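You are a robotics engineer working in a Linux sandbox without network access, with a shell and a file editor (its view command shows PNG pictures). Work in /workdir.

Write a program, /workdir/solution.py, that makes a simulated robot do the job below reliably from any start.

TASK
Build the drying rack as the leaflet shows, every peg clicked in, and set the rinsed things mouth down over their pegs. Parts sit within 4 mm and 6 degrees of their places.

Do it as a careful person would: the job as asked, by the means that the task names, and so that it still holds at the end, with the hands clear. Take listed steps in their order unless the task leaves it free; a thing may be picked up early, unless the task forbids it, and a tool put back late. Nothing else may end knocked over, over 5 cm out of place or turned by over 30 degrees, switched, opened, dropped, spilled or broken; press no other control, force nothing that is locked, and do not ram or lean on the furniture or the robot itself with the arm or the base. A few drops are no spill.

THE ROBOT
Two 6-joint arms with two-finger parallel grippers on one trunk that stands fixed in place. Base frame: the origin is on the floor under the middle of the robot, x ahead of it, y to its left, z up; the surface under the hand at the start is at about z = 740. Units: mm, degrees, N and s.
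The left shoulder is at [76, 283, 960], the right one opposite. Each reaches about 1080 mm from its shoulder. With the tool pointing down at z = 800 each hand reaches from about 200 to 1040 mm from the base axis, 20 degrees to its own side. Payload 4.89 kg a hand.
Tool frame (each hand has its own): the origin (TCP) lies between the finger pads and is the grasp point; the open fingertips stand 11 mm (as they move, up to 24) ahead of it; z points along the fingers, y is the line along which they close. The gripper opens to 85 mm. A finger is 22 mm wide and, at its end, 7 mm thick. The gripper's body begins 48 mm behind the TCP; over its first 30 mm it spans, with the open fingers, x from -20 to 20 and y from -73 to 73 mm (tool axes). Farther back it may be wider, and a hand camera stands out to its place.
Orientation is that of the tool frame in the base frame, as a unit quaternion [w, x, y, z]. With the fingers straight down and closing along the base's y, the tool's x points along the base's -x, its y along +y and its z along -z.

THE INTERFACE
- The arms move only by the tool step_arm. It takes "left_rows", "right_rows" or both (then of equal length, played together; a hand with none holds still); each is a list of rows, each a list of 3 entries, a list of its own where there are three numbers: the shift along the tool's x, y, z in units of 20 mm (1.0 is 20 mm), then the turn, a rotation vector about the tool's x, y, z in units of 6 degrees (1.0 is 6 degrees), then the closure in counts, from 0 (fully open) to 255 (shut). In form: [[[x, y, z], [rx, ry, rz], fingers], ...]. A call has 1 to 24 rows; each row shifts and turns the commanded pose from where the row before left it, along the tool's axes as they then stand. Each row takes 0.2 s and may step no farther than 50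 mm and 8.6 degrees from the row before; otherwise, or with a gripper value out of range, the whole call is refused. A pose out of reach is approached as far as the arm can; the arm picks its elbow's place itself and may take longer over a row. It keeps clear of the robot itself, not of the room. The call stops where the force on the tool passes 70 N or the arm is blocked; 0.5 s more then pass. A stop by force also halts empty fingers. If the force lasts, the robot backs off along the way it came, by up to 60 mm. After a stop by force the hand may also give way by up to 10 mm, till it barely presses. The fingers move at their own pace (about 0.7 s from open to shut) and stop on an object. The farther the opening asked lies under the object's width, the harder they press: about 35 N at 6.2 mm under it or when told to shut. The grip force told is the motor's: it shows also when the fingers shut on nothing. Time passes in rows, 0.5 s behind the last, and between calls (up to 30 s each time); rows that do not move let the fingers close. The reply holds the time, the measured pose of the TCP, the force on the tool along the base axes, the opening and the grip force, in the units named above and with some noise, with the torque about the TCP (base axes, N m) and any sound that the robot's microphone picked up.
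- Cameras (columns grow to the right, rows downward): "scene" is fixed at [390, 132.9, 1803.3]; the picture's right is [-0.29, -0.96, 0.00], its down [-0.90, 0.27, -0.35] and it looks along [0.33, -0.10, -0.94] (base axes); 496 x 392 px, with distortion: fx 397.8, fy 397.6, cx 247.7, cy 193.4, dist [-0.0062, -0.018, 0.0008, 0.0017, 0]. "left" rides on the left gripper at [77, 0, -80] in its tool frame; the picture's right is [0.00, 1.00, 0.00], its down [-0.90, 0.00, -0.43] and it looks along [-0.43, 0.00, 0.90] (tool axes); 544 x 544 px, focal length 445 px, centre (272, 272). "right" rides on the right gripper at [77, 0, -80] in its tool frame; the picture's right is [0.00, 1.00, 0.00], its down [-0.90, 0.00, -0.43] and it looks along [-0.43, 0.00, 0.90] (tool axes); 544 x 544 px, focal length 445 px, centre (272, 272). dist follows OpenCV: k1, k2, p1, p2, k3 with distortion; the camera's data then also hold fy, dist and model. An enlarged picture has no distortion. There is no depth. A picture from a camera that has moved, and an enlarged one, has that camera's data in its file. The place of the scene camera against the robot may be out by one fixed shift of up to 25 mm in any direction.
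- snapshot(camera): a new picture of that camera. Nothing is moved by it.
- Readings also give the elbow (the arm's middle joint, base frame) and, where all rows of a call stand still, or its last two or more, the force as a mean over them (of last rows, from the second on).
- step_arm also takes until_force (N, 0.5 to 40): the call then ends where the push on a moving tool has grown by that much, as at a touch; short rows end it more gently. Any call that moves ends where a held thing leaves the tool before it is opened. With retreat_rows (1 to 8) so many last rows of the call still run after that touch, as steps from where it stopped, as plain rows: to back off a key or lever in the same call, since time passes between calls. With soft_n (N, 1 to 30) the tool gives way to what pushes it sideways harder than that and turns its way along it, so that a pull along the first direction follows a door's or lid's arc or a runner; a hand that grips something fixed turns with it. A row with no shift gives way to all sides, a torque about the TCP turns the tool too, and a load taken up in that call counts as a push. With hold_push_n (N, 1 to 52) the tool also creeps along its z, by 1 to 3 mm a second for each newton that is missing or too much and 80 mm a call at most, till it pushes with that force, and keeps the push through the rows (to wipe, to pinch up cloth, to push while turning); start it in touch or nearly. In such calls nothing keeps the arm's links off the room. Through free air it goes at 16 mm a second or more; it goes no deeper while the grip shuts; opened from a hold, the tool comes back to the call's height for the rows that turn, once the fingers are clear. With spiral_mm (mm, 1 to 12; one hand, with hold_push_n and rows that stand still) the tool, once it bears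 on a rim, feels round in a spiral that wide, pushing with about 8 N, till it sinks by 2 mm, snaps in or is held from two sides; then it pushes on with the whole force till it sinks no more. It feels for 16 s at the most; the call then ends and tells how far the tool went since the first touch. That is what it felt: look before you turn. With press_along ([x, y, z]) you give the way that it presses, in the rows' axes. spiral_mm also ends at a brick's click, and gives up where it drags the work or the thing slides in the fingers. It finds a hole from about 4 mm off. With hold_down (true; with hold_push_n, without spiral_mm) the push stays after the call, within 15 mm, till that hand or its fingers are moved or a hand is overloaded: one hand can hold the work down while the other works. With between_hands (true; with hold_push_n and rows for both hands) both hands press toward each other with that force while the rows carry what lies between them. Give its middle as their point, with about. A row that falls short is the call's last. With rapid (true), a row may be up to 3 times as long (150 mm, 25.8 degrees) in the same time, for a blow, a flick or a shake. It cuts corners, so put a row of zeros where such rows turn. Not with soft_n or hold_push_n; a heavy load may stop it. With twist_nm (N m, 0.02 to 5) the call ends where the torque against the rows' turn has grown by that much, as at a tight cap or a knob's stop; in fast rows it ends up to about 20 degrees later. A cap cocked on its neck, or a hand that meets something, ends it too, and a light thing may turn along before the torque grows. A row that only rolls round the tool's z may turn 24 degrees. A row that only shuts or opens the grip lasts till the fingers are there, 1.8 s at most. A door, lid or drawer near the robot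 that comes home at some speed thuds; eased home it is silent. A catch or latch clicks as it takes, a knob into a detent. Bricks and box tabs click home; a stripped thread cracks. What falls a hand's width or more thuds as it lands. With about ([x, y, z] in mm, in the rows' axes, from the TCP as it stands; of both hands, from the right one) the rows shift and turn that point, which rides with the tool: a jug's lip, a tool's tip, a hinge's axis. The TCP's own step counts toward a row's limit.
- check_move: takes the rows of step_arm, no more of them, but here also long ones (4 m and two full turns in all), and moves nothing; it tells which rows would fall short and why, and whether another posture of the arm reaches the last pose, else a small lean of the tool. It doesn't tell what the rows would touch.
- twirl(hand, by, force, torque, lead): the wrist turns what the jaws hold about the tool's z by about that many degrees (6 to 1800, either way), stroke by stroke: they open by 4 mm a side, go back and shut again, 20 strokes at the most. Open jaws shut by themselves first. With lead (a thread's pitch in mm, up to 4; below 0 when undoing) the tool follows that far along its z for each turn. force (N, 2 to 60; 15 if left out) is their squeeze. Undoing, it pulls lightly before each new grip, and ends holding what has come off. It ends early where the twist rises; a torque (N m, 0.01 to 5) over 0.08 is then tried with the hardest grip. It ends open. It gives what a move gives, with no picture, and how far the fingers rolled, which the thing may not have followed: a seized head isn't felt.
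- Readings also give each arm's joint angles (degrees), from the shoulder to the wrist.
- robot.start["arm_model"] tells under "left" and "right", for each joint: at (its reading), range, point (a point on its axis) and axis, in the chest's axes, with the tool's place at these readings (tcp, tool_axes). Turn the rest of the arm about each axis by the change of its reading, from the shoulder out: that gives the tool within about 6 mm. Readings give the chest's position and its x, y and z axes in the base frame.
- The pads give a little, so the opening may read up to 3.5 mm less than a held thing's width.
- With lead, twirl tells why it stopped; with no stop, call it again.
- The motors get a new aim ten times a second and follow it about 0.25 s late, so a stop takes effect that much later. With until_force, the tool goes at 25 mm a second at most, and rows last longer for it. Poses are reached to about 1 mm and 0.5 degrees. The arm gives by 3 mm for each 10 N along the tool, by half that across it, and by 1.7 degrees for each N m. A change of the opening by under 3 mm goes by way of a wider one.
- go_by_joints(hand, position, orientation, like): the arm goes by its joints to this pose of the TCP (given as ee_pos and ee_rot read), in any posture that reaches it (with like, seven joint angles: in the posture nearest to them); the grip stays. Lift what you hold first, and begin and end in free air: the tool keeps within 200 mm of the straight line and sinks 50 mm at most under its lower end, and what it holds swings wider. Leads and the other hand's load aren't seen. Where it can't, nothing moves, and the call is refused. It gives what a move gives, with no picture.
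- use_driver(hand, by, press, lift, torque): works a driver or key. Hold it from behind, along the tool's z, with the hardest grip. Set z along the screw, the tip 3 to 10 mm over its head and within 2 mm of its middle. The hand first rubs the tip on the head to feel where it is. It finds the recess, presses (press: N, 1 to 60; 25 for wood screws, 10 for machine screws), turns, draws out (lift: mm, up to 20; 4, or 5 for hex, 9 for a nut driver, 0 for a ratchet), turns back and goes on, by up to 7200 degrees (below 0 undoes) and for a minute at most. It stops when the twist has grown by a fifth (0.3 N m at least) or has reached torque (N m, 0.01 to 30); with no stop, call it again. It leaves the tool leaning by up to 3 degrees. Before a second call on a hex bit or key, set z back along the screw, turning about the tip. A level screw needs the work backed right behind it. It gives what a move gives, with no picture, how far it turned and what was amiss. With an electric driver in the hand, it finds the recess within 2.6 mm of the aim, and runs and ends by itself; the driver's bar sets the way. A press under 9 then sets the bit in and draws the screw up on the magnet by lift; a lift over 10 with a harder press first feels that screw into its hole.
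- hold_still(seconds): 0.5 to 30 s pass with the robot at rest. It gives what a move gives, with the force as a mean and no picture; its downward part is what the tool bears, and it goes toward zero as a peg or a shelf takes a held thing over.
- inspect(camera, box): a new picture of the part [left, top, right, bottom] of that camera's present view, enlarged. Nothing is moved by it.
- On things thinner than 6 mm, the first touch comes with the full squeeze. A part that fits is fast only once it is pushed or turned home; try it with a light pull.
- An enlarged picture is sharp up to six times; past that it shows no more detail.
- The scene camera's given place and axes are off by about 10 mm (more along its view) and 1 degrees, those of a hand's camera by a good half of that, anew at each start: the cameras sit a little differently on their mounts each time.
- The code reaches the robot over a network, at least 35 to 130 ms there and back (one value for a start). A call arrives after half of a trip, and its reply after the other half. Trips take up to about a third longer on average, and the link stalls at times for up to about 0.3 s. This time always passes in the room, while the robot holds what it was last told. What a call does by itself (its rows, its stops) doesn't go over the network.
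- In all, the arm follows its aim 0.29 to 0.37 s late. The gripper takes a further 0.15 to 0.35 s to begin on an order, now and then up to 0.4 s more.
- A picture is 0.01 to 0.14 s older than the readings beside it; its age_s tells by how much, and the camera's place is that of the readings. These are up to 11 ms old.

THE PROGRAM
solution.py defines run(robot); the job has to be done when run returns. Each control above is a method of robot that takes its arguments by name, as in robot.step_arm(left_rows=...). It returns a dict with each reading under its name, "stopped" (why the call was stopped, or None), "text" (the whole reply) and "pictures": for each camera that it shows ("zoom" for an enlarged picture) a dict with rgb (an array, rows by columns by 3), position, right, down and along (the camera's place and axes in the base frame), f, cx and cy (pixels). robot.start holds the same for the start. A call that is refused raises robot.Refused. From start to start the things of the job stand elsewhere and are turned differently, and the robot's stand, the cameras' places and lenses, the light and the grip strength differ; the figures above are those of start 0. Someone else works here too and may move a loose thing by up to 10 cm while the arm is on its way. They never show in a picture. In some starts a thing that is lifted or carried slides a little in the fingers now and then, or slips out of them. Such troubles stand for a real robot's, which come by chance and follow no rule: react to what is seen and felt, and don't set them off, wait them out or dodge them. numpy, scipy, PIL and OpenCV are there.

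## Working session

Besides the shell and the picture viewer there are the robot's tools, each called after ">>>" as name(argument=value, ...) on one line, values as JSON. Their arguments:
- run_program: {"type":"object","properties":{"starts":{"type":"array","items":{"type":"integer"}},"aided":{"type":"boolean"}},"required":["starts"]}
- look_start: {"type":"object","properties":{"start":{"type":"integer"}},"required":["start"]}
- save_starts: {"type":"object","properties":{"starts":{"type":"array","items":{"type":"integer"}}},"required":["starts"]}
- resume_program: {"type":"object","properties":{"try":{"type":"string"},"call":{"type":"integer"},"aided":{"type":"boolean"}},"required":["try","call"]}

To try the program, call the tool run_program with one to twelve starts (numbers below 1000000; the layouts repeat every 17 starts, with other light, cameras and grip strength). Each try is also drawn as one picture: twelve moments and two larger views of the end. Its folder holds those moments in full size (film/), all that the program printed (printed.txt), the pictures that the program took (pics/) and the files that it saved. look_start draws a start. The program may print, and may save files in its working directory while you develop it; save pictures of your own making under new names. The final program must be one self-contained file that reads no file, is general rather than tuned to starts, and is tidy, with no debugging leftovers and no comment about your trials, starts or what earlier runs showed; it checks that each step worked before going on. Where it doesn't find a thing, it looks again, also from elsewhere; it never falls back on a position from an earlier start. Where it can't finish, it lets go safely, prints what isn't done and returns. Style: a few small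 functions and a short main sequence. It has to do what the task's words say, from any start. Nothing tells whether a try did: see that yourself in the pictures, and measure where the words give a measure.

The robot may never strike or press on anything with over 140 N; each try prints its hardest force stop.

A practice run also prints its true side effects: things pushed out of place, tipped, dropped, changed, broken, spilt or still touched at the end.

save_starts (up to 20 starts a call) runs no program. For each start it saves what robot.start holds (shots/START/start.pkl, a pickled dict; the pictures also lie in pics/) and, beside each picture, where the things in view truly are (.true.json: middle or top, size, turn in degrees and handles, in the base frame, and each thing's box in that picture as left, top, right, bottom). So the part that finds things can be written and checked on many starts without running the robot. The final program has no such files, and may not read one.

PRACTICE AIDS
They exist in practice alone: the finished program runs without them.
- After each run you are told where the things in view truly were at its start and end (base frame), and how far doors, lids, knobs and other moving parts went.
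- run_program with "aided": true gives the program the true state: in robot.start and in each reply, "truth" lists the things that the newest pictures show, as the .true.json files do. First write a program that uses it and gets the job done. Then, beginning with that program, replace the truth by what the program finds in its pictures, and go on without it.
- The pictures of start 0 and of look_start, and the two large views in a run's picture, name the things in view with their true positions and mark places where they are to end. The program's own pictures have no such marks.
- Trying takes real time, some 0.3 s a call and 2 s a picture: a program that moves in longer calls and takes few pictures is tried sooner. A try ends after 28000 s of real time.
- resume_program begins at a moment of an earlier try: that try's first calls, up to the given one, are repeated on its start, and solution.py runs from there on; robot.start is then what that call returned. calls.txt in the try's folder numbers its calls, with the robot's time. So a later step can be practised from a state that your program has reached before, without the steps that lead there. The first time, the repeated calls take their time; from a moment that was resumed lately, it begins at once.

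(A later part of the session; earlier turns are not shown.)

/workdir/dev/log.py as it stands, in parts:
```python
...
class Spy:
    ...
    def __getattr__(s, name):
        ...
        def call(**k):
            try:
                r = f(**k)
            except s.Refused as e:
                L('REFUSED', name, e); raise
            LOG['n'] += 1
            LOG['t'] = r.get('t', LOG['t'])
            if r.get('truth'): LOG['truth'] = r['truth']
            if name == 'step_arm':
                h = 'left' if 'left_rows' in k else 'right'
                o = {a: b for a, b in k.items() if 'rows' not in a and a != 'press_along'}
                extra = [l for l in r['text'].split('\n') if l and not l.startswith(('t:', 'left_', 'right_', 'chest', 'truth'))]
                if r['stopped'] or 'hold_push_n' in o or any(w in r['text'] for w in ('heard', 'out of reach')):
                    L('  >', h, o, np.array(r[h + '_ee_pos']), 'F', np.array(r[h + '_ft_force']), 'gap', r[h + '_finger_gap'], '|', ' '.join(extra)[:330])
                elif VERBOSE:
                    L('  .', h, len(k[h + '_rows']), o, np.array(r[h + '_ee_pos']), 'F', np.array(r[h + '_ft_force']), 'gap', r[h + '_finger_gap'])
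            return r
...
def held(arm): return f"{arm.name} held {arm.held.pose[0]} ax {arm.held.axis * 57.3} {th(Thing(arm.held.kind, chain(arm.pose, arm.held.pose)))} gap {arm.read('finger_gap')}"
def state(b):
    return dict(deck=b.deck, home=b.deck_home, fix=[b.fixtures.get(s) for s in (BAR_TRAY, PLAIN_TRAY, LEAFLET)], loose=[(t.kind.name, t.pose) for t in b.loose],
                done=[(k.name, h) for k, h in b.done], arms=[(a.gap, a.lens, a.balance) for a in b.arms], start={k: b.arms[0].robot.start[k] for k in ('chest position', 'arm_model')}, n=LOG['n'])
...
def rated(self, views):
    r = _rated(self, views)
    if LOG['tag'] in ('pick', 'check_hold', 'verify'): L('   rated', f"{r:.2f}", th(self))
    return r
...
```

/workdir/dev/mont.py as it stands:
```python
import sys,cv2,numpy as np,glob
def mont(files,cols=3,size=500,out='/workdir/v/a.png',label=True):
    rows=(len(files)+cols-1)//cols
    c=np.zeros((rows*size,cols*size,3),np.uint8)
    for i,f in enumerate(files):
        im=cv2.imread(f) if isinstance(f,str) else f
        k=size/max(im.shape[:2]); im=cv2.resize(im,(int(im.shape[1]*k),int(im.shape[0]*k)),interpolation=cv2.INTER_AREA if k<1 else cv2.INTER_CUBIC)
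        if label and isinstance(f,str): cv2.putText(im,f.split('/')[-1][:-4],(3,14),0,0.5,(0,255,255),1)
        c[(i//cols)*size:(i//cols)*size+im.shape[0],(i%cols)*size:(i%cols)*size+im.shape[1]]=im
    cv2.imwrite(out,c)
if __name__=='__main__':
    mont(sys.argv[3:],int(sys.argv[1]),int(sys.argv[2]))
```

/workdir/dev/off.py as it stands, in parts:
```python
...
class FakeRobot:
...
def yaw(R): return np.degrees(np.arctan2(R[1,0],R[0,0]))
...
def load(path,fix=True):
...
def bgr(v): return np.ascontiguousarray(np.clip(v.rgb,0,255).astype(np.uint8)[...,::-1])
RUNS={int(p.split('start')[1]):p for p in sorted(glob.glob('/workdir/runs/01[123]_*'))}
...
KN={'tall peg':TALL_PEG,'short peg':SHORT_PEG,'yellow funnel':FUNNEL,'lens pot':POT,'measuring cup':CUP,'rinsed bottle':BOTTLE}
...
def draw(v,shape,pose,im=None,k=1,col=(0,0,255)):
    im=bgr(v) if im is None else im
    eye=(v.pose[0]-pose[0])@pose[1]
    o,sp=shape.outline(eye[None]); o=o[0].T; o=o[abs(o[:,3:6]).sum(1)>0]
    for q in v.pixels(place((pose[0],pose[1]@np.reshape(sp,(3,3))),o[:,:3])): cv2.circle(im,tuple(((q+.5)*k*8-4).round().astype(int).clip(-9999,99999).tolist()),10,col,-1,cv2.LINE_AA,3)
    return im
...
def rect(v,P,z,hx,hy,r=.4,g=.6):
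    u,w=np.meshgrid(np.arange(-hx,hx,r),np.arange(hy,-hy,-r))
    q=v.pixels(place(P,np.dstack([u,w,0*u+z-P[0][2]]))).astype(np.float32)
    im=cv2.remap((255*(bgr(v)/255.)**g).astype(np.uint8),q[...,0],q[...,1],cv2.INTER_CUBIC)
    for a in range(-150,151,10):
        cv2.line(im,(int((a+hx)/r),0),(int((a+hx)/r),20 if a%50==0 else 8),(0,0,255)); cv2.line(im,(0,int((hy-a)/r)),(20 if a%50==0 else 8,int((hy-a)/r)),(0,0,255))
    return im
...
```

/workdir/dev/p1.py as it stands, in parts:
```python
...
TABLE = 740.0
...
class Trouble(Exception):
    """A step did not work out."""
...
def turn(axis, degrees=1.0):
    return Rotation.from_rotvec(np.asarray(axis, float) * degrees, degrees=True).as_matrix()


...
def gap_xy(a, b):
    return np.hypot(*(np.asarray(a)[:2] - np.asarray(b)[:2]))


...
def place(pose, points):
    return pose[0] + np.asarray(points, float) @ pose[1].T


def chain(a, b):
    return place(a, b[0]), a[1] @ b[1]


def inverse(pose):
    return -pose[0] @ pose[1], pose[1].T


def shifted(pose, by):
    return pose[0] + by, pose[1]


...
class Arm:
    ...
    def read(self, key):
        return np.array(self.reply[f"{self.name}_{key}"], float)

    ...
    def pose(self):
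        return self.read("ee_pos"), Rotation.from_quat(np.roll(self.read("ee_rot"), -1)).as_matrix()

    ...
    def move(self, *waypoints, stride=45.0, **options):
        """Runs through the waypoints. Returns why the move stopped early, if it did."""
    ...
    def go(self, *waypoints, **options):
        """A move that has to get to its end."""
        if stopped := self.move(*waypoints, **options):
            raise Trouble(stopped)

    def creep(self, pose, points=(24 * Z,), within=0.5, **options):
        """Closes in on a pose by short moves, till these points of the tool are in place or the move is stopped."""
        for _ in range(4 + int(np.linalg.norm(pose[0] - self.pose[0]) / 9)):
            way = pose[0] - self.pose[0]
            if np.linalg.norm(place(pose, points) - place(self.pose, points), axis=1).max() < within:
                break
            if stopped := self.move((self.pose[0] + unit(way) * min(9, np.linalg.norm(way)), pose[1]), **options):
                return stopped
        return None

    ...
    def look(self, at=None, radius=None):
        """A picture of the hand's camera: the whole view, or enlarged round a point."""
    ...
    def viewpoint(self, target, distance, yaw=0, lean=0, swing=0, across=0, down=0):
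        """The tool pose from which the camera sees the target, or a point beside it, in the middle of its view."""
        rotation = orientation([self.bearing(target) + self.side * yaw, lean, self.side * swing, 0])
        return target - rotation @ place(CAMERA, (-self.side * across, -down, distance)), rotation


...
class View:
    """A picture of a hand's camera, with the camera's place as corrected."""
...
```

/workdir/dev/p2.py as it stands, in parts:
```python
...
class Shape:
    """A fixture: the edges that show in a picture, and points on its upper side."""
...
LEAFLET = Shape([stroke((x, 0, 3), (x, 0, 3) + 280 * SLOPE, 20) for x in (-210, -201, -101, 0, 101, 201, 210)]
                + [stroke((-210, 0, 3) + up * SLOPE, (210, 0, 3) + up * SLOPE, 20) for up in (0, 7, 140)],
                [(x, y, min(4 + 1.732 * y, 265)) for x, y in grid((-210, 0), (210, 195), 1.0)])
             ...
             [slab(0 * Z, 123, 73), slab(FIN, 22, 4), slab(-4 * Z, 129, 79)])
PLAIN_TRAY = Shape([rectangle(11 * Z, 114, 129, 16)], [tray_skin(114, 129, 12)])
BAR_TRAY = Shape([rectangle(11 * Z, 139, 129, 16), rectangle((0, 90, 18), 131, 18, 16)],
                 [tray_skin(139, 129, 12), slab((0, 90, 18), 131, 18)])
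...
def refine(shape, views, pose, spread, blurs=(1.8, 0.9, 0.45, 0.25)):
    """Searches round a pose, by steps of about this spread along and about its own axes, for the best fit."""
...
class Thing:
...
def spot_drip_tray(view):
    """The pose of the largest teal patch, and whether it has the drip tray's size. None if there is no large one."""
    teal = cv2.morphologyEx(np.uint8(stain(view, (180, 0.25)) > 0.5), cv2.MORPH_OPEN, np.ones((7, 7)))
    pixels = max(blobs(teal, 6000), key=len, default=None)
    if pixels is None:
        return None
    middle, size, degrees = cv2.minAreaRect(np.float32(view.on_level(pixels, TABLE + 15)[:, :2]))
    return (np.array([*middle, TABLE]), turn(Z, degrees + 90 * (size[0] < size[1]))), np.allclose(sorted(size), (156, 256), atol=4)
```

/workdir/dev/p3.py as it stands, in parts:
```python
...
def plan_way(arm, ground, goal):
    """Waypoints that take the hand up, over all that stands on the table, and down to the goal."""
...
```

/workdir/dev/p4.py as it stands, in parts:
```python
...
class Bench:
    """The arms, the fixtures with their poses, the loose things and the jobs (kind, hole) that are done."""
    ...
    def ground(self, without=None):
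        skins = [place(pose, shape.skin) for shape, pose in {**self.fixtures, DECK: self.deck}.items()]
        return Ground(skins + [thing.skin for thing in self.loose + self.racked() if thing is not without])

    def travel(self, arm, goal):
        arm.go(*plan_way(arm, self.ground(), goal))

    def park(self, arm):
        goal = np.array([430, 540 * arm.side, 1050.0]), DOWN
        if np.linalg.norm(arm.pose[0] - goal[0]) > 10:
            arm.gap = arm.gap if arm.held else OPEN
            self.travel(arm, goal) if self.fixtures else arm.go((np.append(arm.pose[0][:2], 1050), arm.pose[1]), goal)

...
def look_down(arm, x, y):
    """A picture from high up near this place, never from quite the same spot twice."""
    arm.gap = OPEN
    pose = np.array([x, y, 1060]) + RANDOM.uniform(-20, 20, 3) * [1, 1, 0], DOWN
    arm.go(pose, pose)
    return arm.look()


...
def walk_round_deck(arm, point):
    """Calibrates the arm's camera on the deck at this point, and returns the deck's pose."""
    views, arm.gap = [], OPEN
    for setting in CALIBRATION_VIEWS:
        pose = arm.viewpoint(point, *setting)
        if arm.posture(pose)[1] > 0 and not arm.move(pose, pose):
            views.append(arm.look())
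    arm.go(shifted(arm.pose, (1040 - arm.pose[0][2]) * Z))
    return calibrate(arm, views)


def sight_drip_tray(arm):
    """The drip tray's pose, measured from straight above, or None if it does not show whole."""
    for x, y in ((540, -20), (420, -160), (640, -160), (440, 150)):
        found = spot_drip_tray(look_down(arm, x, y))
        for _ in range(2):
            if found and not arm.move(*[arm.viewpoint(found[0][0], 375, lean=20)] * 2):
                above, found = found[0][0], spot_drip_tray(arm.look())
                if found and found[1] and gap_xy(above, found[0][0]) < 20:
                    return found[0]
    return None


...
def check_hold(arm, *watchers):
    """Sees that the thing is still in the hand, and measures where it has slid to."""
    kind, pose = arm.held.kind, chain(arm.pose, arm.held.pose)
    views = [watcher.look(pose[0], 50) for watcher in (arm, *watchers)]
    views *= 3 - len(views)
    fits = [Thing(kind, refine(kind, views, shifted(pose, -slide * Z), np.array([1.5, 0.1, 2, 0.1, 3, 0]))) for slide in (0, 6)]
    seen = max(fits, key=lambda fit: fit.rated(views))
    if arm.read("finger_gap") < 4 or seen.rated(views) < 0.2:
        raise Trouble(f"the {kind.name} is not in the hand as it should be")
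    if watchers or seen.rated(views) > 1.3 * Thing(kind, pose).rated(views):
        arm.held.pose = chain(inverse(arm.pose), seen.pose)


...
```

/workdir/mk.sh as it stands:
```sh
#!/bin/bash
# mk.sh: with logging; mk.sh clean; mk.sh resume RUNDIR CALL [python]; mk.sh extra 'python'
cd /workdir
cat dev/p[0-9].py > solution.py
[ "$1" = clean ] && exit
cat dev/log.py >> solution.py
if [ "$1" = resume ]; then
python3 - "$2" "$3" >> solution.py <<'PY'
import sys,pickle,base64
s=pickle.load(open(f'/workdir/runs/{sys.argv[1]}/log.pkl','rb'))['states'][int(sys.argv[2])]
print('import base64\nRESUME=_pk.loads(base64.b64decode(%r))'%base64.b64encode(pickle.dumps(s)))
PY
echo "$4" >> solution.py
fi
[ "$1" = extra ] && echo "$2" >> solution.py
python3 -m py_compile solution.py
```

```bash
cd /workdir && tail -1 runs/017_start0/log.txt; sed -n '108,128p' runs/017_start0/calls.txt; ls runs/017_start0/pics | grep png | tr '\n' ' ' | cut -c1-900; python3 -c "
import pickle; d=pickle.load(open('runs/017_start0/log.pkl','rb')); print([(v['n'],v['tag']) for v in d['views']][:50], len(d['views']))"; ls runs/017_start0/pics | grep png | wc -l
```

```text
 369   691s END
108 151.8 s step_arm
109 151.8 s snapshot
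110 153.7 s step_arm
111 153.7 s snapshot
112 186.8 s step_arm
113 186.9 s inspect
114 191.6 s step_arm
115 191.7 s inspect
116 198.4 s step_arm
117 198.5 s inspect
118 202.2 s step_arm
119 203.1 s step_arm
120 203.9 s step_arm
121 204.8 s step_arm
122 205.7 s step_arm
123 207.0 s step_arm
124 208.4 s step_arm
125 210.5 s step_arm
126 210.6 s snapshot
127 210.7 s inspect
128 212.3 s step_arm
000_left.png 000_right.png 000_scene.png 003_left.png 006_left.png 008_left.png 011_left.png 015_left.png 017_left.png 020_left.png 024_left.png 026_left.png 029_left.png 063_right.png 065_right.png 068_right.png 072_right.png 074_right.png 077_right.png 080_right.png 083_right.png 085_right.png 087_right.png 090_right.png 092_right.png 094_right.png 096_right.png 099_right.png 101_right.png 103_right.png 105_right.png 109_left.png 111_left.png 113_left.png 116_left.png 118_left.png 120_left.png 122_left.png 125_left.png 127_left.png 129_left.png 131_left.png 133_left.png 136_zoom.png 138_zoom.png 141_zoom.png 151_left.png 152_zoom.png 167_zoom.png 170_zoom.png 173_right.png 175_right.png 178_right.png 180_right.png 182_right.png 184_right.png 186_right.png 188_right.png 190_right.png 192_right.png 195_right.png 197_right.png 200_left.png 202_left.png 204_left.png 206_left.png 208_left.p
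[(3, 'seat_deck'), (5, 'seat_deck'), (7, 'seat_deck'), (9, 'seat_deck'), (12, 'seat_deck'), (14, 'seat_deck'), (16, 'seat_deck'), (19, 'sight_drip_tray'), (21, 'sight_drip_tray'), (23, 'carry_deck'), (50, 'seat_deck'), (52, 'seat_deck'), (54, 'seat_deck'), (57, 'seat_deck'), (59, 'seat_deck'), (61, 'seat_deck'), (64, 'survey'), (66, 'survey'), (68, 'survey'), (70, 'survey'), (72, 'survey'), (74, 'survey'), (76, 'survey'), (78, 'survey'), (80, 'survey'), (82, 'survey'), (84, 'survey'), (86, 'survey'), (89, 'survey'), (91, 'survey'), (93, 'survey'), (95, 'survey'), (97, 'survey'), (99, 'survey'), (101, 'survey'), (103, 'survey'), (105, 'survey'), (107, 'survey'), (109, 'survey'), (111, 'survey'), (113, 'examine'), (115, 'examine'), (117, 'pick'), (126, 'set_on_rack'), (127, 'check_hold'), (141, 'verify'), (143, 'verify'), (146, 'survey'), (148, 'survey'), (150, 'survey')] 136
139
```

```bash
cd /workdir && cat >> dev/off.py <<'EOF'
KK={k.name:k for k in KN.values()}
def loadlog(run,tags=None,ns=None):
    "views of a logged run, by call number"
    path=glob.glob(f'/workdir/runs/{run}*')[0] if '_start' not in run else f'/workdir/runs/{run}'
    d=pickle.load(open(path+'/log.pkl','rb')); files=[f for f in sorted(glob.glob(path+'/pics/*.png'),key=lambda f:int(os.path.basename(f).split('_')[0])) if not os.path.basename(f).startswith('000')]
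    files=files[len(files)-len(d['views']):]; out={}
    for v,f in zip(d['views'],files):
        if tags and v['tag'] not in tags or ns and v['n'] not in ns: continue
        a=types.SimpleNamespace(lens=v['lens'],balance=v['balance'])
        w=View({**v['pic'],'rgb':cv2.imread(f)[...,::-1]},a); w.__dict__.update(n=v['n'],tag=v['tag'],truth=v['truth'],hand=v['hand'],tool=v['pose'],held=v['held'],file=f); out[v['n']]=w
    return out,d['states']
def bench_from(state):
    b=Bench(FakeRobot({**pickle.load(open('/workdir/shots/0/start.pkl','rb')),**state['start']}))
    b.deck,b.deck_home=state['deck'],state['home']; b.fixtures={k:p for k,p in zip((BAR_TRAY,PLAIN_TRAY,LEAFLET),state['fix']) if p}
    b.loose=[Thing(KK[n],p) for n,p in state['loose']]; b.done=[(KK[n],h) for n,h in state['done']]
    return b
EOF
cat > /tmp/a.py <<'EOF'
exec(open('/workdir/dev/off.py').read())
V,S=loadlog('017_start0',ns=(113,117,126,127,209,143))
ims=[]
for n,v in V.items():
    im=(255*(bgr(v)/255.)**.7).astype(np.uint8)
    h=v.held[0]
    if h and n!=126: draw(v,KK[h[0]],chain(h[2],h[1]),im)
    ims.append(im)
mont(ims,3,500)
EOF
python3 /tmp/a.py
```

```text
(no output)
```

View /workdir/v/a.png

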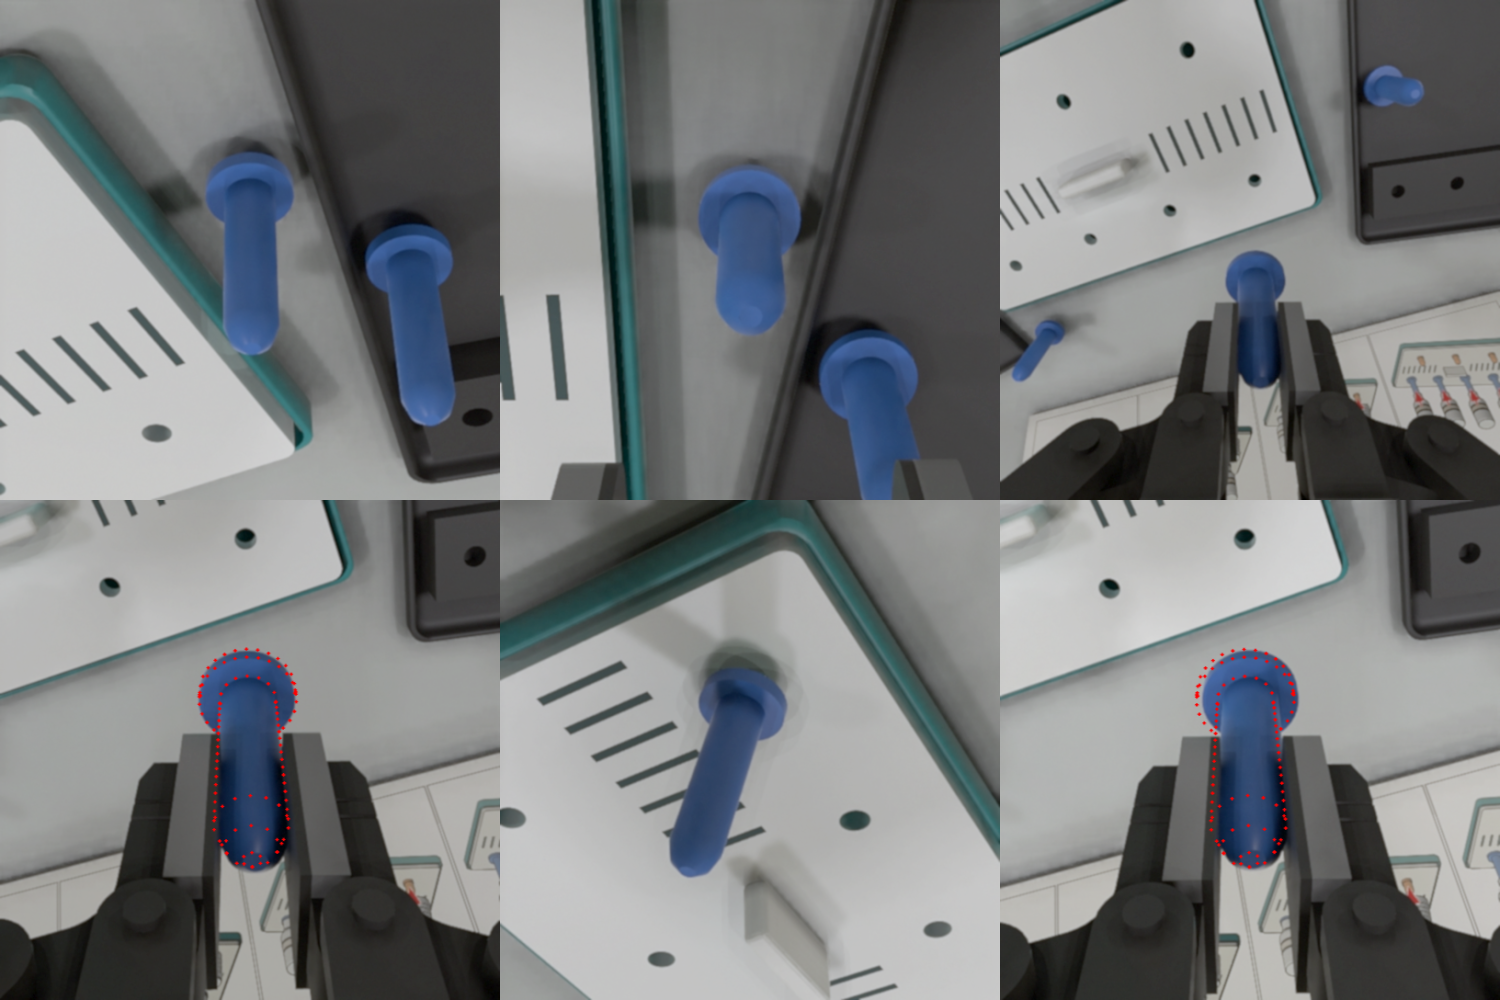

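```bash
cd /workdir && cat > /tmp/a.py <<'EOF'
exec(open('/workdir/dev/off.py').read())
V,S=loadlog('017_start7',tags=('sight_drip_tray',))
P=(np.array([665,-138,740.]),turn(Z,-90))
v=list(V.values())
ims=[rect(w,P,756,145,95,.3) for w in v[:2]]
V,S=loadlog('017_start0',tags=('sight_drip_tray',))
P=(np.array([665,-38,740.]),turn(Z,-90))
ims+=[rect(w,P,756,145,95,.3) for w in V.values()]
cv2.imwrite('v/a.png',np.vstack([np.hstack(ims[:2]),np.hstack(ims[2:])]))
EOF
python3 /tmp/a.py
```

```text
(no output)
```

View /workdir/v/a.png

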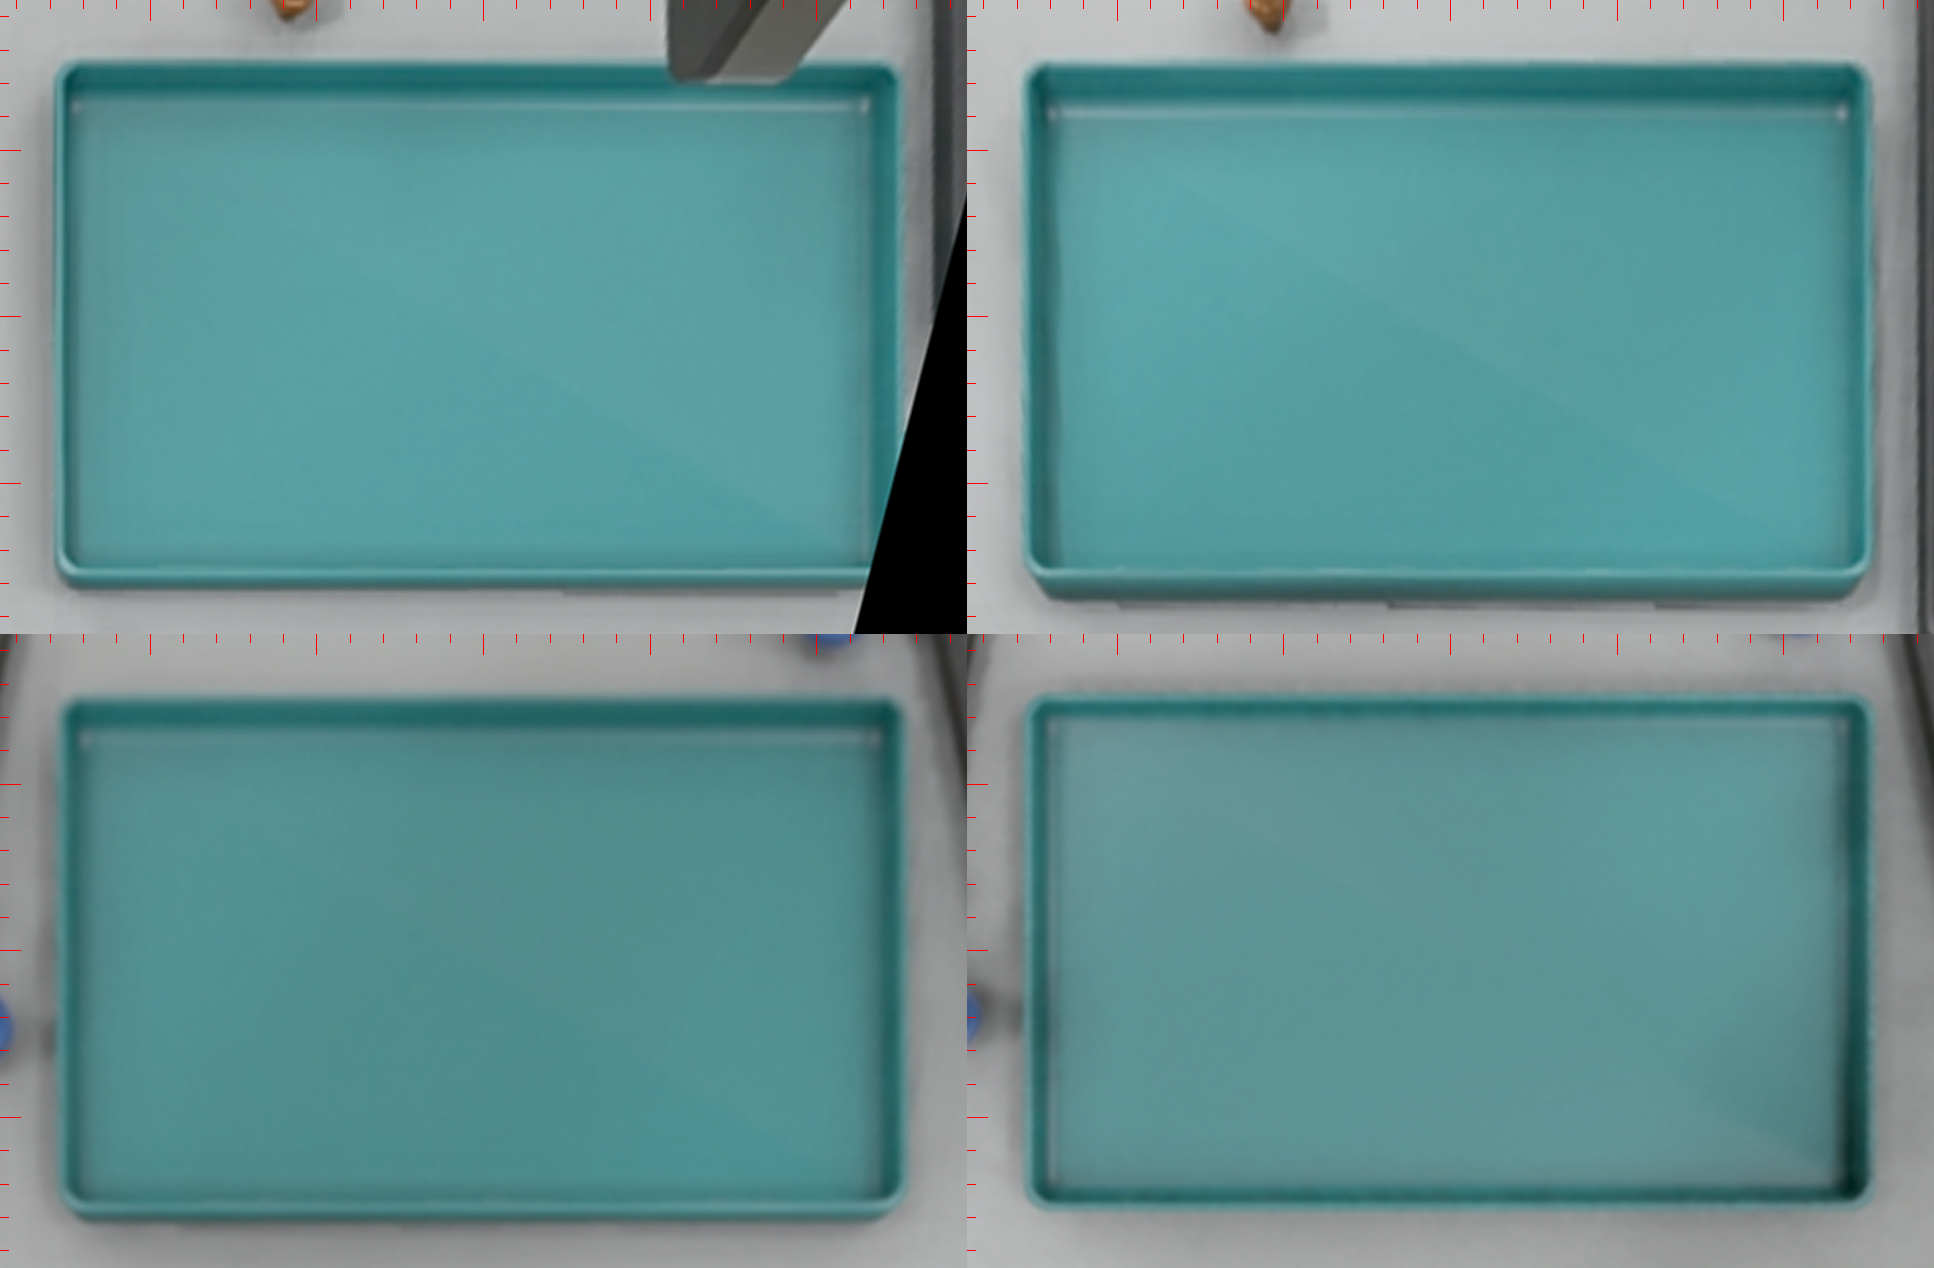

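```bash
cd /workdir && python3 - <<'EOF'
def sub(p,a,b):
    s=open(p).read(); assert s.count(a)==1,(p,a,s.count(a)); open(p,'w').write(s.replace(a,b))
sub('dev/p2.py','''    return (np.array([*middle, TABLE]), turn(Z, degrees + 90 * (size[0] < size[1]))), np.allclose(sorted(size), (156, 256), atol=4)''',
'''    pose = np.array([*middle, TABLE]), turn(Z, degrees + 90 * (size[0] < size[1]))
    eye, excess = place(inverse(pose), view.pose[0]), (max(size), min(size), 0) - 2 * DRIP_TRAY_HALF
    near_wall = np.clip(excess, 0, (abs(eye) - DRIP_TRAY_HALF).clip(0) * 15 / eye[2])
    return chain(pose, (-np.sign(eye) * near_wall / 2, np.eye(3))), abs(excess - near_wall).max() < 4''')
sub('dev/p2.py','''PLAIN_TRAY = Shape(''','''DRIP_TRAY_HALF = np.array([127, 77, 0])
PLAIN_TRAY = Shape(''')
sub('dev/p4.py','''    """The drip tray's pose, measured from straight above, or None if it does not show whole."""
    for x, y in ((540, -20), (420, -160), (640, -160), (440, 150)):
        found = spot_drip_tray(look_down(arm, x, y))
        for _ in range(2):
            if found and not arm.move(*[arm.viewpoint(found[0][0], 375, lean=20)] * 2):
                above, found = found[0][0], spot_drip_tray(arm.look())
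                if found and found[1] and gap_xy(above, found[0][0]) < 20:
                    return found[0]
    return None''','''    """The drip tray's pose, measured from above, or None if it does not show whole."""
    for x, y in ((500, -20), (420, -160), (620, -160), (440, 150)):
        found = spot_drip_tray(look_down(arm, x, y))
        for _ in range(2):
            found = found and spot_drip_tray(look_down(arm, *found[0][0][:2] + (-60, 40)))
            if found and found[1]:
                return found[0]
    return None''')
sub('dev/p4.py','''    arm.go(pose, pose)
    return arm.look()''','''    arm.move(pose, pose)
    return arm.look()''')
sub('dev/p4.py','''            self.travel(arm, goal) if self.fixtures else arm.go((np.append(arm.pose[0][:2], 1050), arm.pose[1]), goal)''',
'''            rise = shifted(arm.pose, max(0, 930 - arm.pose[0][2]) * Z)
            arm.go(*plan_way(arm, self.ground(), goal) if self.fixtures else (rise, goal))''')
sub('dev/p4.py','''    views *= 3 - len(views)
    fits = [Thing(kind, refine(kind, views, shifted(pose, -slide * Z), np.array([1.5, 0.1, 2, 0.1, 3, 0]))) for slide in (0, 6)]
    seen = max(fits, key=lambda fit: fit.rated(views))
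    if arm.read("finger_gap") < 4 or seen.rated(views) < 0.2:
        raise Trouble(f"the {kind.name} is not in the hand as it should be")
    if watchers or seen.rated(views) > 1.3 * Thing(kind, pose).rated(views):
        arm.held.pose = chain(inverse(arm.pose), seen.pose)''','''    views, spread = (views, (1.5, 0.7, 2, 1, 3, 0)) if watchers else (views * 2, (0, 0.7, 2, 1, 0, 0))
    fits = [Thing(kind, refine(kind, views, shifted(pose, -slide * Z), np.array(spread))) for slide in (0, 6)]
    seen = max(fits, key=lambda fit: fit.rated(views))
    if arm.read("finger_gap") < 4 or seen.rated(views) < 0.2:
        raise Trouble(f"the {kind.name} is not in the hand as it should be")
    arm.held.pose = chain(inverse(arm.pose), seen.pose)''')
sub('dev/p1.py','''            if np.linalg.norm(place(pose, points) - place(self.pose, points), axis=1).max() < within:''',
'''            if np.linalg.norm((place(pose, points) - place(self.pose, points)) * (1, 1, 0.5), axis=1).max() < within:''')
sub('dev/log.py',"""('t:', 'left_', 'right_', 'chest', 'truth')""","""('t:', 'left_', 'right_', 'chest', 'truth', 'left joints', 'right joints')""")
EOF
cat > dev/sub.py <<'EOF'
def sub(p,a,b):
    p='/workdir/dev/'+p+'.py'
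    s=open(p).read(); assert s.count(a)==1,(p,a,s.count(a)); open(p,'w').write(s.replace(a,b))
EOF
cat > /tmp/a.py <<'EOF'
exec(open('/workdir/dev/off.py').read())
for s in RUNS:
    st,V=load(RUNS[s]); t=[t for t in st['truth'] if t['name']=='drip tray'][0]
    o=f"{s} "
    for v in V:
        if v.tag=='tray':
            r=spot_drip_tray(v); o+=f"{r[0][0][:2]-t['centre'][:2]} {(yaw(r[0][1])-t['yaw']+90)%180-90:.1f} {r[1]} | "
    print(o)
V,S=loadlog('017_start0',ns=(127,209))
for n,v in V.items():
    k,h,p=v.held[0]; f=Thing(KK[k],refine(KK[k],[v,v],chain(p,h),np.array((0,.7,2,1,0,0))))
    print(chain(inverse(p),f.pose)[0],chain(inverse(p),f.pose)[1][:,2]*57.3,f.rated([v,v]),f.pose[0],[t['centre'] for t in v.truth if t['name']==k and t['centre'][2]>850])
EOF
python3 /tmp/a.py
```

```text
26 [ 0.98 -0.02] 0.1 True | [ 1.24 -0.38] 0.1 True | 
27 [ 1.83 -1.43] -0.4 False | [ 1.79 -1.45] -0.0 True | 
17 [ 1.29 -0.77] -0.1 True | [ 1.32 -1.11] -0.1 True | 
18 [-0.09  0.22] -0.1 True | [ 0.27 -0.22] -0.0 True | 
19 [0.26 0.34] -0.1 True | [0.69 0.56] -0.1 False | 
20 [-0.42  0.49] 0.2 False | [-0.37  0.07] 0.1 False | 
21 [ 1.14 -0.29] 0.2 False | [ 0.55 -0.39] 0.2 True | 
22 [ 0.35 -0.26] -0.2 True | [ 0.46 -0.63] -0.1 True | 
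23 [ 0.35 -0.46] 0.0 True | [ 0.34 -0.17] 0.1 True | 
24 [0.39 1.88] -0.3 True | [1.1  1.03] -0.4 True | 
25 [ 1.52 -1.39] 0.1 False | [ 1.02 -0.63] 0.1 True | 
28 [ 0.43 -0.54] 0.0 True | [ 0.62 -0.76] -0.0 True | 
29 [0.64 0.41] -0.1 True | [1.05 0.59] -0.2 False | 
30 [0.67 0.93] -0.1 True | [1.16 0.42] -0.0 False | 
31 [ 1.65 -1.13] 0.3 True | [ 1.07 -0.67] 0.1 True | 
32 [1.43 0.57] -0.0 False | [ 1.35 -0.21] -0.0 False | 
33 [1.55 0.57] 0.1 True | [1.21 0.29] 0.0 True | 
[-0.38  0.25 31.25] [ -0.     1.32 -57.28] 0.5893200961026278 [710.11  50.9  908.46] [[710.0, 50.0, 907.0]]
[ 0.02  1.1  32.25] [  0.    -0.13 -57.3 ] 0.6043040882457387 [712.15  52.73 909.35] [[712.0, 52.0, 908.0]]
```

```bash
cd /workdir && ./mk.sh
```

```text
(no output)
```

>>> run_program(starts=[0,4,7,12,3], aided=true)

```text
start 0: the program ran to its end; ended at 1283 s after 753 calls; force stops 0; side effects: dry cup broken; picture: runs/018_start0/film.png
truly, at the start (base frame, mm): drip tray middle [665.0, -38.0, 748.0], turned -90.0 degrees; peg deck middle [615.0, 349.0, 765.0], turned -58.0 degrees; rinsed bottle middle [445.0, -407.0, 780.0], turned -134.0 degrees; rinsed bottle middle [878.0, -382.0, 780.0], turned -49.0 degrees; rinsed bottle middle [483.0, -270.0, 780.0], turned 140.0 degrees; rinsed bottle middle [798.0, -321.0, 784.0], turned 43.0 degrees; measuring cup middle [495.0, 12.0, 761.0], turned -170.0 degrees; yellow funnel middle [696.0, -399.0, 772.0], turned 33.0 degrees; lens pot middle [694.0, -283.0, 762.0], turned -43.0 degrees; tall peg middle [841.0, 439.0, 771.0], turned 168.0 degrees; tall peg middle [684.0, 143.0, 775.0], turned -65.0 degrees; tall peg middle [646.0, 116.0, 771.0], turned -172.0 degrees; tall peg middle [773.0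, -146.0, 771.0], turned 44.0 degrees; short peg middle [850.0, 300.0, 756.0], turned -59.0 degrees; short peg middle [890.0, 357.0, 756.0], turned 41.0 degrees; short peg middle [817.0, 381.0, 768.0], turned 80.0 degrees
truly, at the end (base frame, mm): drip tray middle [666.0, -38.0, 748.0], turned -90.0 degrees; peg deck middle [666.0, -40.0, 763.0], turned -90.0 degrees; rinsed bottle middle [709.0, 49.0, 804.0], turned 5.0 degrees; rinsed bottle middle [711.0, -130.0, 804.0], turned -102.0 degrees; rinsed bottle middle [710.0, -10.0, 804.0], turned 79.0 degrees; rinsed bottle middle [709.0, -70.0, 804.0], turned 176.0 degrees; measuring cup middle [419.0, 100.0, 761.0], turned -179.0 degrees; yellow funnel middle [696.0, -399.0, 772.0], turned 33.0 degrees; lens pot middle [694.0, -283.0, 762.0], turned -43.0 degrees; tall peg middle [711.0, -130.0, 783.0], turned 129.0 degrees; tall peg middle [710.0, -10.0, 783.0], turned -75.0 degrees; tall peg middle [710.0, 50.0, 783.0], turned 168.0 degrees; tall peg middle [710.0, -70.0, 783.0], turned 54.0 degrees; short peg middle [626.0, -40.0, 768.0], turned -88.0 degrees; short peg middle [627.0, -120.0, 768.0], turned 11.0 degrees; short peg middle [626.0, 40.0, 768.0], turned 50.0 degrees
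Trouble: the drip tray does not show whole.
Trouble: the fingers did not close on the thing.
Trouble: the fingers did not close on the thing.
Trouble: no loose cup shows.
Trouble: no loose cup shows.
Gave up: no loose cup shows. Not done: cup, funnel, pot.

start 4: the program ran to its end; ended at 331 s after 182 calls; force stops 0; side effects: none; picture: runs/018_start4/film.png
truly, at the start (base frame, mm): drip tray middle [477.0, -132.0, 748.0], turned -2.0 degrees; peg deck middle [562.0, 240.0, 765.0], turned 159.0 degrees; rinsed bottle middle [683.0, -341.0, 784.0], turned 52.0 degrees; rinsed bottle middle [740.0, -321.0, 784.0], turned -5.0 degrees; rinsed bottle middle [688.0, -493.0, 784.0], turned 1.0 degrees; rinsed bottle middle [666.0, -422.0, 784.0], turned 92.0 degrees; measuring cup middle [481.0, -290.0, 761.0], turned -74.0 degrees; yellow funnel middle [961.0, -438.0, 768.0], turned 55.0 degrees; lens pot middle [602.0, -424.0, 762.0], turned -98.0 degrees; tall peg middle [842.0, 330.0, 771.0], turned 23.0 degrees; tall peg middle [596.0, 103.0, 775.0], turned -159.0 degrees; tall peg middle [829.0, 117.0, 771.0], turned -44.0 degrees; tall peg middle [534.0, 83.0, 775.0], turned 129.0 degrees; short peg middle [893.0, 224.0, 756.0], turned -58.0 degrees; short peg middle [710.0, 350.0, 756.0], turned -43.0 degrees; short peg middle [714.0, -114.0, 756.0], turned -150.0 degrees
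truly, at the end (base frame, mm): drip tray middle [477.0, -131.0, 748.0], turned -2.0 degrees; peg deck middle [557.0, 229.0, 765.0], turned 156.0 degrees; rinsed bottle middle [683.0, -341.0, 784.0], turned 52.0 degrees; rinsed bottle middle [740.0, -321.0, 784.0], turned -5.0 degrees; rinsed bottle middle [688.0, -493.0, 784.0], turned 1.0 degrees; rinsed bottle middle [666.0, -422.0, 784.0], turned 92.0 degrees; measuring cup middle [481.0, -290.0, 761.0], turned -74.0 degrees; yellow funnel middle [961.0, -438.0, 768.0], turned 55.0 degrees; lens pot middle [602.0, -424.0, 762.0], turned -98.0 degrees; tall peg middle [842.0, 330.0, 771.0], turned 23.0 degrees; tall peg middle [596.0, 103.0, 775.0], turned -159.0 degrees; tall peg middle [829.0, 117.0, 771.0], turned -44.0 degrees; tall peg middle [534.0, 83.0, 775.0], turned 129.0 degrees; short peg middle [893.0, 224.0, 756.0], turned -58.0 degrees; short peg middle [710.0, 350.0, 756.0], turned -43.0 degrees; short peg middle [714.0, -114.0, 756.0], turned -150.0 degrees
Trouble: the deck does not sit in the tray.
Trouble: stopped in row 9 (left hand): the held thing left the tool; the commanded pose is now the measured one.
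Trouble: the drip tray does not show whole.
Trouble: stopped in row 11 (left hand): the held thing left the tool; the commanded pose is now the measured one.
Gave up: stopped in row 11 (left hand): the held thing left the tool; the commanded pose is now the measured one. Not done: deck, tall peg, tall peg, tall peg, tall peg, short peg, short peg, short peg, bottle, bottle, bottle, bottle, cup, funnel, pot.

start 7: the program ran to its end; ended at 957 s after 513 calls; force stops 0; side effects: none; picture: runs/018_start7/film.png
truly, at the start (base frame, mm): drip tray middle [665.0, -138.0, 748.0], turned -90.0 degrees; peg deck middle [585.0, 226.0, 765.0], turned -27.0 degrees; rinsed bottle middle [663.0, -568.0, 780.0], turned 61.0 degrees; rinsed bottle middle [492.0, -167.0, 780.0], turned -123.0 degrees; rinsed bottle middle [875.0, -439.0, 780.0], turned -66.0 degrees; measuring cup middle [406.0, -327.0, 761.0], turned -28.0 degrees; yellow funnel middle [516.0, -313.0, 768.0], turned 23.0 degrees; lens pot middle [601.0, -425.0, 762.0], turned -167.0 degrees; tall peg middle [751.0, 351.0, 771.0], turned -12.0 degrees; tall peg middle [895.0, 178.0, 771.0], turned -137.0 degrees; tall peg middle [820.0, 176.0, 771.0], turned 91.0 degrees; tall peg middle [539.0, -3.0, 771.0], turned -127.0 degrees; short peg middle [867.0, 310.0, 756.0], turned -26.0 degrees; short peg middle [769.0, -83.0, 756.0], turned 29.0 degrees; short peg middle [877.0, 124.0, 756.0], turned 112.0 degrees; job tray middle [685.0, -413.0, 746.0], turned 0.0 degrees
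truly, at the end (base frame, mm): drip tray middle [665.0, -138.0, 748.0], turned -90.0 degrees; peg deck middle [667.0, -137.0, 763.0], turned -90.0 degrees; rinsed bottle middle [663.0, -568.0, 780.0], turned 61.0 degrees; rinsed bottle middle [492.0, -167.0, 780.0], turned -123.0 degrees; rinsed bottle middle [847.0, -578.0, 780.0], turned -19.0 degrees; rinsed bottle middle [875.0, -439.0, 780.0], turned -66.0 degrees; measuring cup middle [406.0, -327.0, 761.0], turned -28.0 degrees; yellow funnel middle [516.0, -313.0, 768.0], turned 23.0 degrees; lens pot middle [601.0, -425.0, 762.0], turned -167.0 degrees; tall peg middle [711.0, -107.0, 783.0], turned -51.0 degrees; tall peg middle [711.0, -228.0, 783.0], turned -164.0 degrees; tall peg middle [711.0, -167.0, 783.0], turned 71.0 degrees; tall peg middle [712.0, -48.0, 783.0], turned -137.0 degrees; short peg middle [867.0, 310.0, 756.0], turned -26.0 degrees; short peg middle [421.0, -60.0, 756.0], turned 47.0 degrees; short peg middle [877.0, 124.0, 756.0], turned 112.0 degrees
Trouble: the short peg is not in the hand as it should be.
Trouble: the short peg is not in the hand as it should be.
Trouble: the short peg is not in the hand as it should be.
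Trouble: the short peg is not in the hand as it should be.
Gave up: the short peg is not in the hand as it should be. Not done: short peg, short peg, short peg, bottle, bottle, bottle, bottle, cup, funnel, pot.

start 12: the program ran to its end; ended at 1047 s after 605 calls; force stops 0; side effects: none; picture: runs/018_start12/film.png
truly, at the start (base frame, mm): drip tray middle [665.0, -188.0, 748.0], turned -90.0 degrees; peg deck middle [551.0, 156.0, 764.0], turned 77.0 degrees; rinsed bottle middle [433.0, -376.0, 780.0], turned -167.0 degrees; rinsed bottle middle [738.0, -384.0, 784.0], turned -37.0 degrees; rinsed bottle middle [966.0, -457.0, 780.0], turned -106.0 degrees; rinsed bottle middle [741.0, -509.0, 784.0], turned -54.0 degrees; measuring cup middle [873.0, -469.0, 761.0], turned -36.0 degrees; yellow funnel middle [508.0, -325.0, 768.0], turned -2.0 degrees; lens pot middle [446.0, -464.0, 758.0], turned -102.0 degrees; tall peg middle [679.0, 44.0, 775.0], turned -176.0 degrees; tall peg middle [871.0, 60.0, 771.0], turned -73.0 degrees; tall peg middle [888.0, 138.0, 771.0], turned -45.0 degrees; tall peg middle [722.0, 278.0, 771.0], turned -55.0 degrees; short peg middle [705.0, 198.0, 760.0], turned 2.0 degrees; short peg middle [897.0, 199.0, 756.0], turned 149.0 degrees; short peg middle [579.0, 9.0, 760.0], turned -22.0 degrees
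truly, at the end (base frame, mm): drip tray middle [668.0, -189.0, 748.0], turned -90.0 degrees; peg deck middle [670.0, -189.0, 763.0], turned -90.0 degrees; rinsed bottle middle [433.0, -376.0, 780.0], turned -167.0 degrees; rinsed bottle middle [738.0, -384.0, 784.0], turned -37.0 degrees; rinsed bottle middle [741.0, -509.0, 784.0], turned -54.0 degrees; measuring cup middle [873.0, -469.0, 761.0], turned -36.0 degrees; yellow funnel middle [508.0, -325.0, 768.0], turned -2.0 degrees; lens pot middle [446.0, -464.0, 758.0], turned -102.0 degrees; tall peg middle [714.0, -98.0, 783.0], turned 173.0 degrees; tall peg middle [714.0, -219.0, 783.0], turned -52.0 degrees; tall peg middle [714.0, -159.0, 783.0], turned -85.0 degrees; short peg middle [705.0, 198.0, 760.0], turned 2.0 degrees; short peg middle [897.0, 199.0, 756.0], turned 149.0 degrees; short peg middle [421.0, -100.0, 756.0], turned -22.0 degrees; job tray middle [685.0, -463.0, 746.0], turned -78.0 degrees
Trouble: the deck does not sit in the tray.
Trouble: the drip tray does not show whole.
Trouble: the short peg is not in the hand as it should be.
Trouble: the short peg is not in the hand as it should be.
Trouble: the short peg is not in the hand as it should be.
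Trouble: the short peg is not in the hand as it should be.
Gave up: the short peg is not in the hand as it should be. Not done: short peg, short peg, short peg, bottle, bottle, bottle, bottle, cup, funnel, pot.

start 3: the program ran to its end; ended at 299 s after 188 calls; force stops 0; side effects: none; picture: runs/018_start3/film.png
truly, at the start (base frame, mm): drip tray middle [615.0, -88.0, 748.0], turned -90.0 degrees; peg deck middle [581.0, 288.0, 765.0], turned 88.0 degrees; rinsed bottle middle [488.0, -215.0, 780.0], turned -21.0 degrees; rinsed bottle middle [861.0, -392.0, 780.0], turned 74.0 degrees; rinsed bottle middle [737.0, -530.0, 780.0], turned -27.0 degrees; rinsed bottle middle [354.0, -288.0, 780.0], turned -116.0 degrees; measuring cup middle [650.0, -273.0, 765.0], turned -14.0 degrees; yellow funnel middle [427.0, -325.0, 768.0], turned 153.0 degrees; lens pot middle [647.0, -525.0, 758.0], turned -157.0 degrees; tall peg middle [553.0, 93.0, 783.0], turned -8.0 degrees; tall peg middle [836.0, 224.0, 771.0], turned 85.0 degrees; tall peg middle [767.0, 401.0, 771.0], turned 179.0 degrees; tall peg middle [516.0, 133.0, 775.0], turned 36.0 degrees; short peg middle [739.0, 158.0, 762.0], turned 31.0 degrees; short peg middle [771.0, 326.0, 760.0], turned -40.0 degrees; short peg middle [728.0, 229.0, 774.0], turned 37.0 degrees
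truly, at the end (base frame, mm): drip tray middle [616.0, -88.0, 748.0], turned -90.0 degrees; peg deck middle [579.0, 287.0, 765.0], turned 88.0 degrees; rinsed bottle middle [488.0, -215.0, 780.0], turned -21.0 degrees; rinsed bottle middle [861.0, -392.0, 780.0], turned 74.0 degrees; rinsed bottle middle [737.0, -530.0, 780.0], turned -27.0 degrees; rinsed bottle middle [354.0, -288.0, 780.0], turned -116.0 degrees; measuring cup middle [650.0, -273.0, 765.0], turned -14.0 degrees; yellow funnel middle [427.0, -325.0, 768.0], turned 153.0 degrees; lens pot middle [647.0, -525.0, 758.0], turned -157.0 degrees; tall peg middle [553.0, 93.0, 783.0], turned -8.0 degrees; tall peg middle [836.0, 224.0, 771.0], turned 85.0 degrees; tall peg middle [767.0, 401.0, 771.0], turned 179.0 degrees; tall peg middle [516.0, 133.0, 775.0], turned 36.0 degrees; short peg middle [739.0, 158.0, 762.0], turned 30.0 degrees; short peg middle [771.0, 326.0, 760.0], turned -40.0 degrees; short peg middle [728.0, 229.0, 774.0], turned 37.0 degrees
Trouble: the drip tray does not show whole.
Trouble: the deck does not sit in the tray.
Trouble: the drip tray does not show whole.
Trouble: the drip tray does not show whole.
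Gave up: the drip tray does not show whole. Not done: deck, tall peg, tall peg, tall peg, tall peg, short peg, short peg, short peg, bottle, bottle, bottle, bottle, cup, funnel, pot.
```

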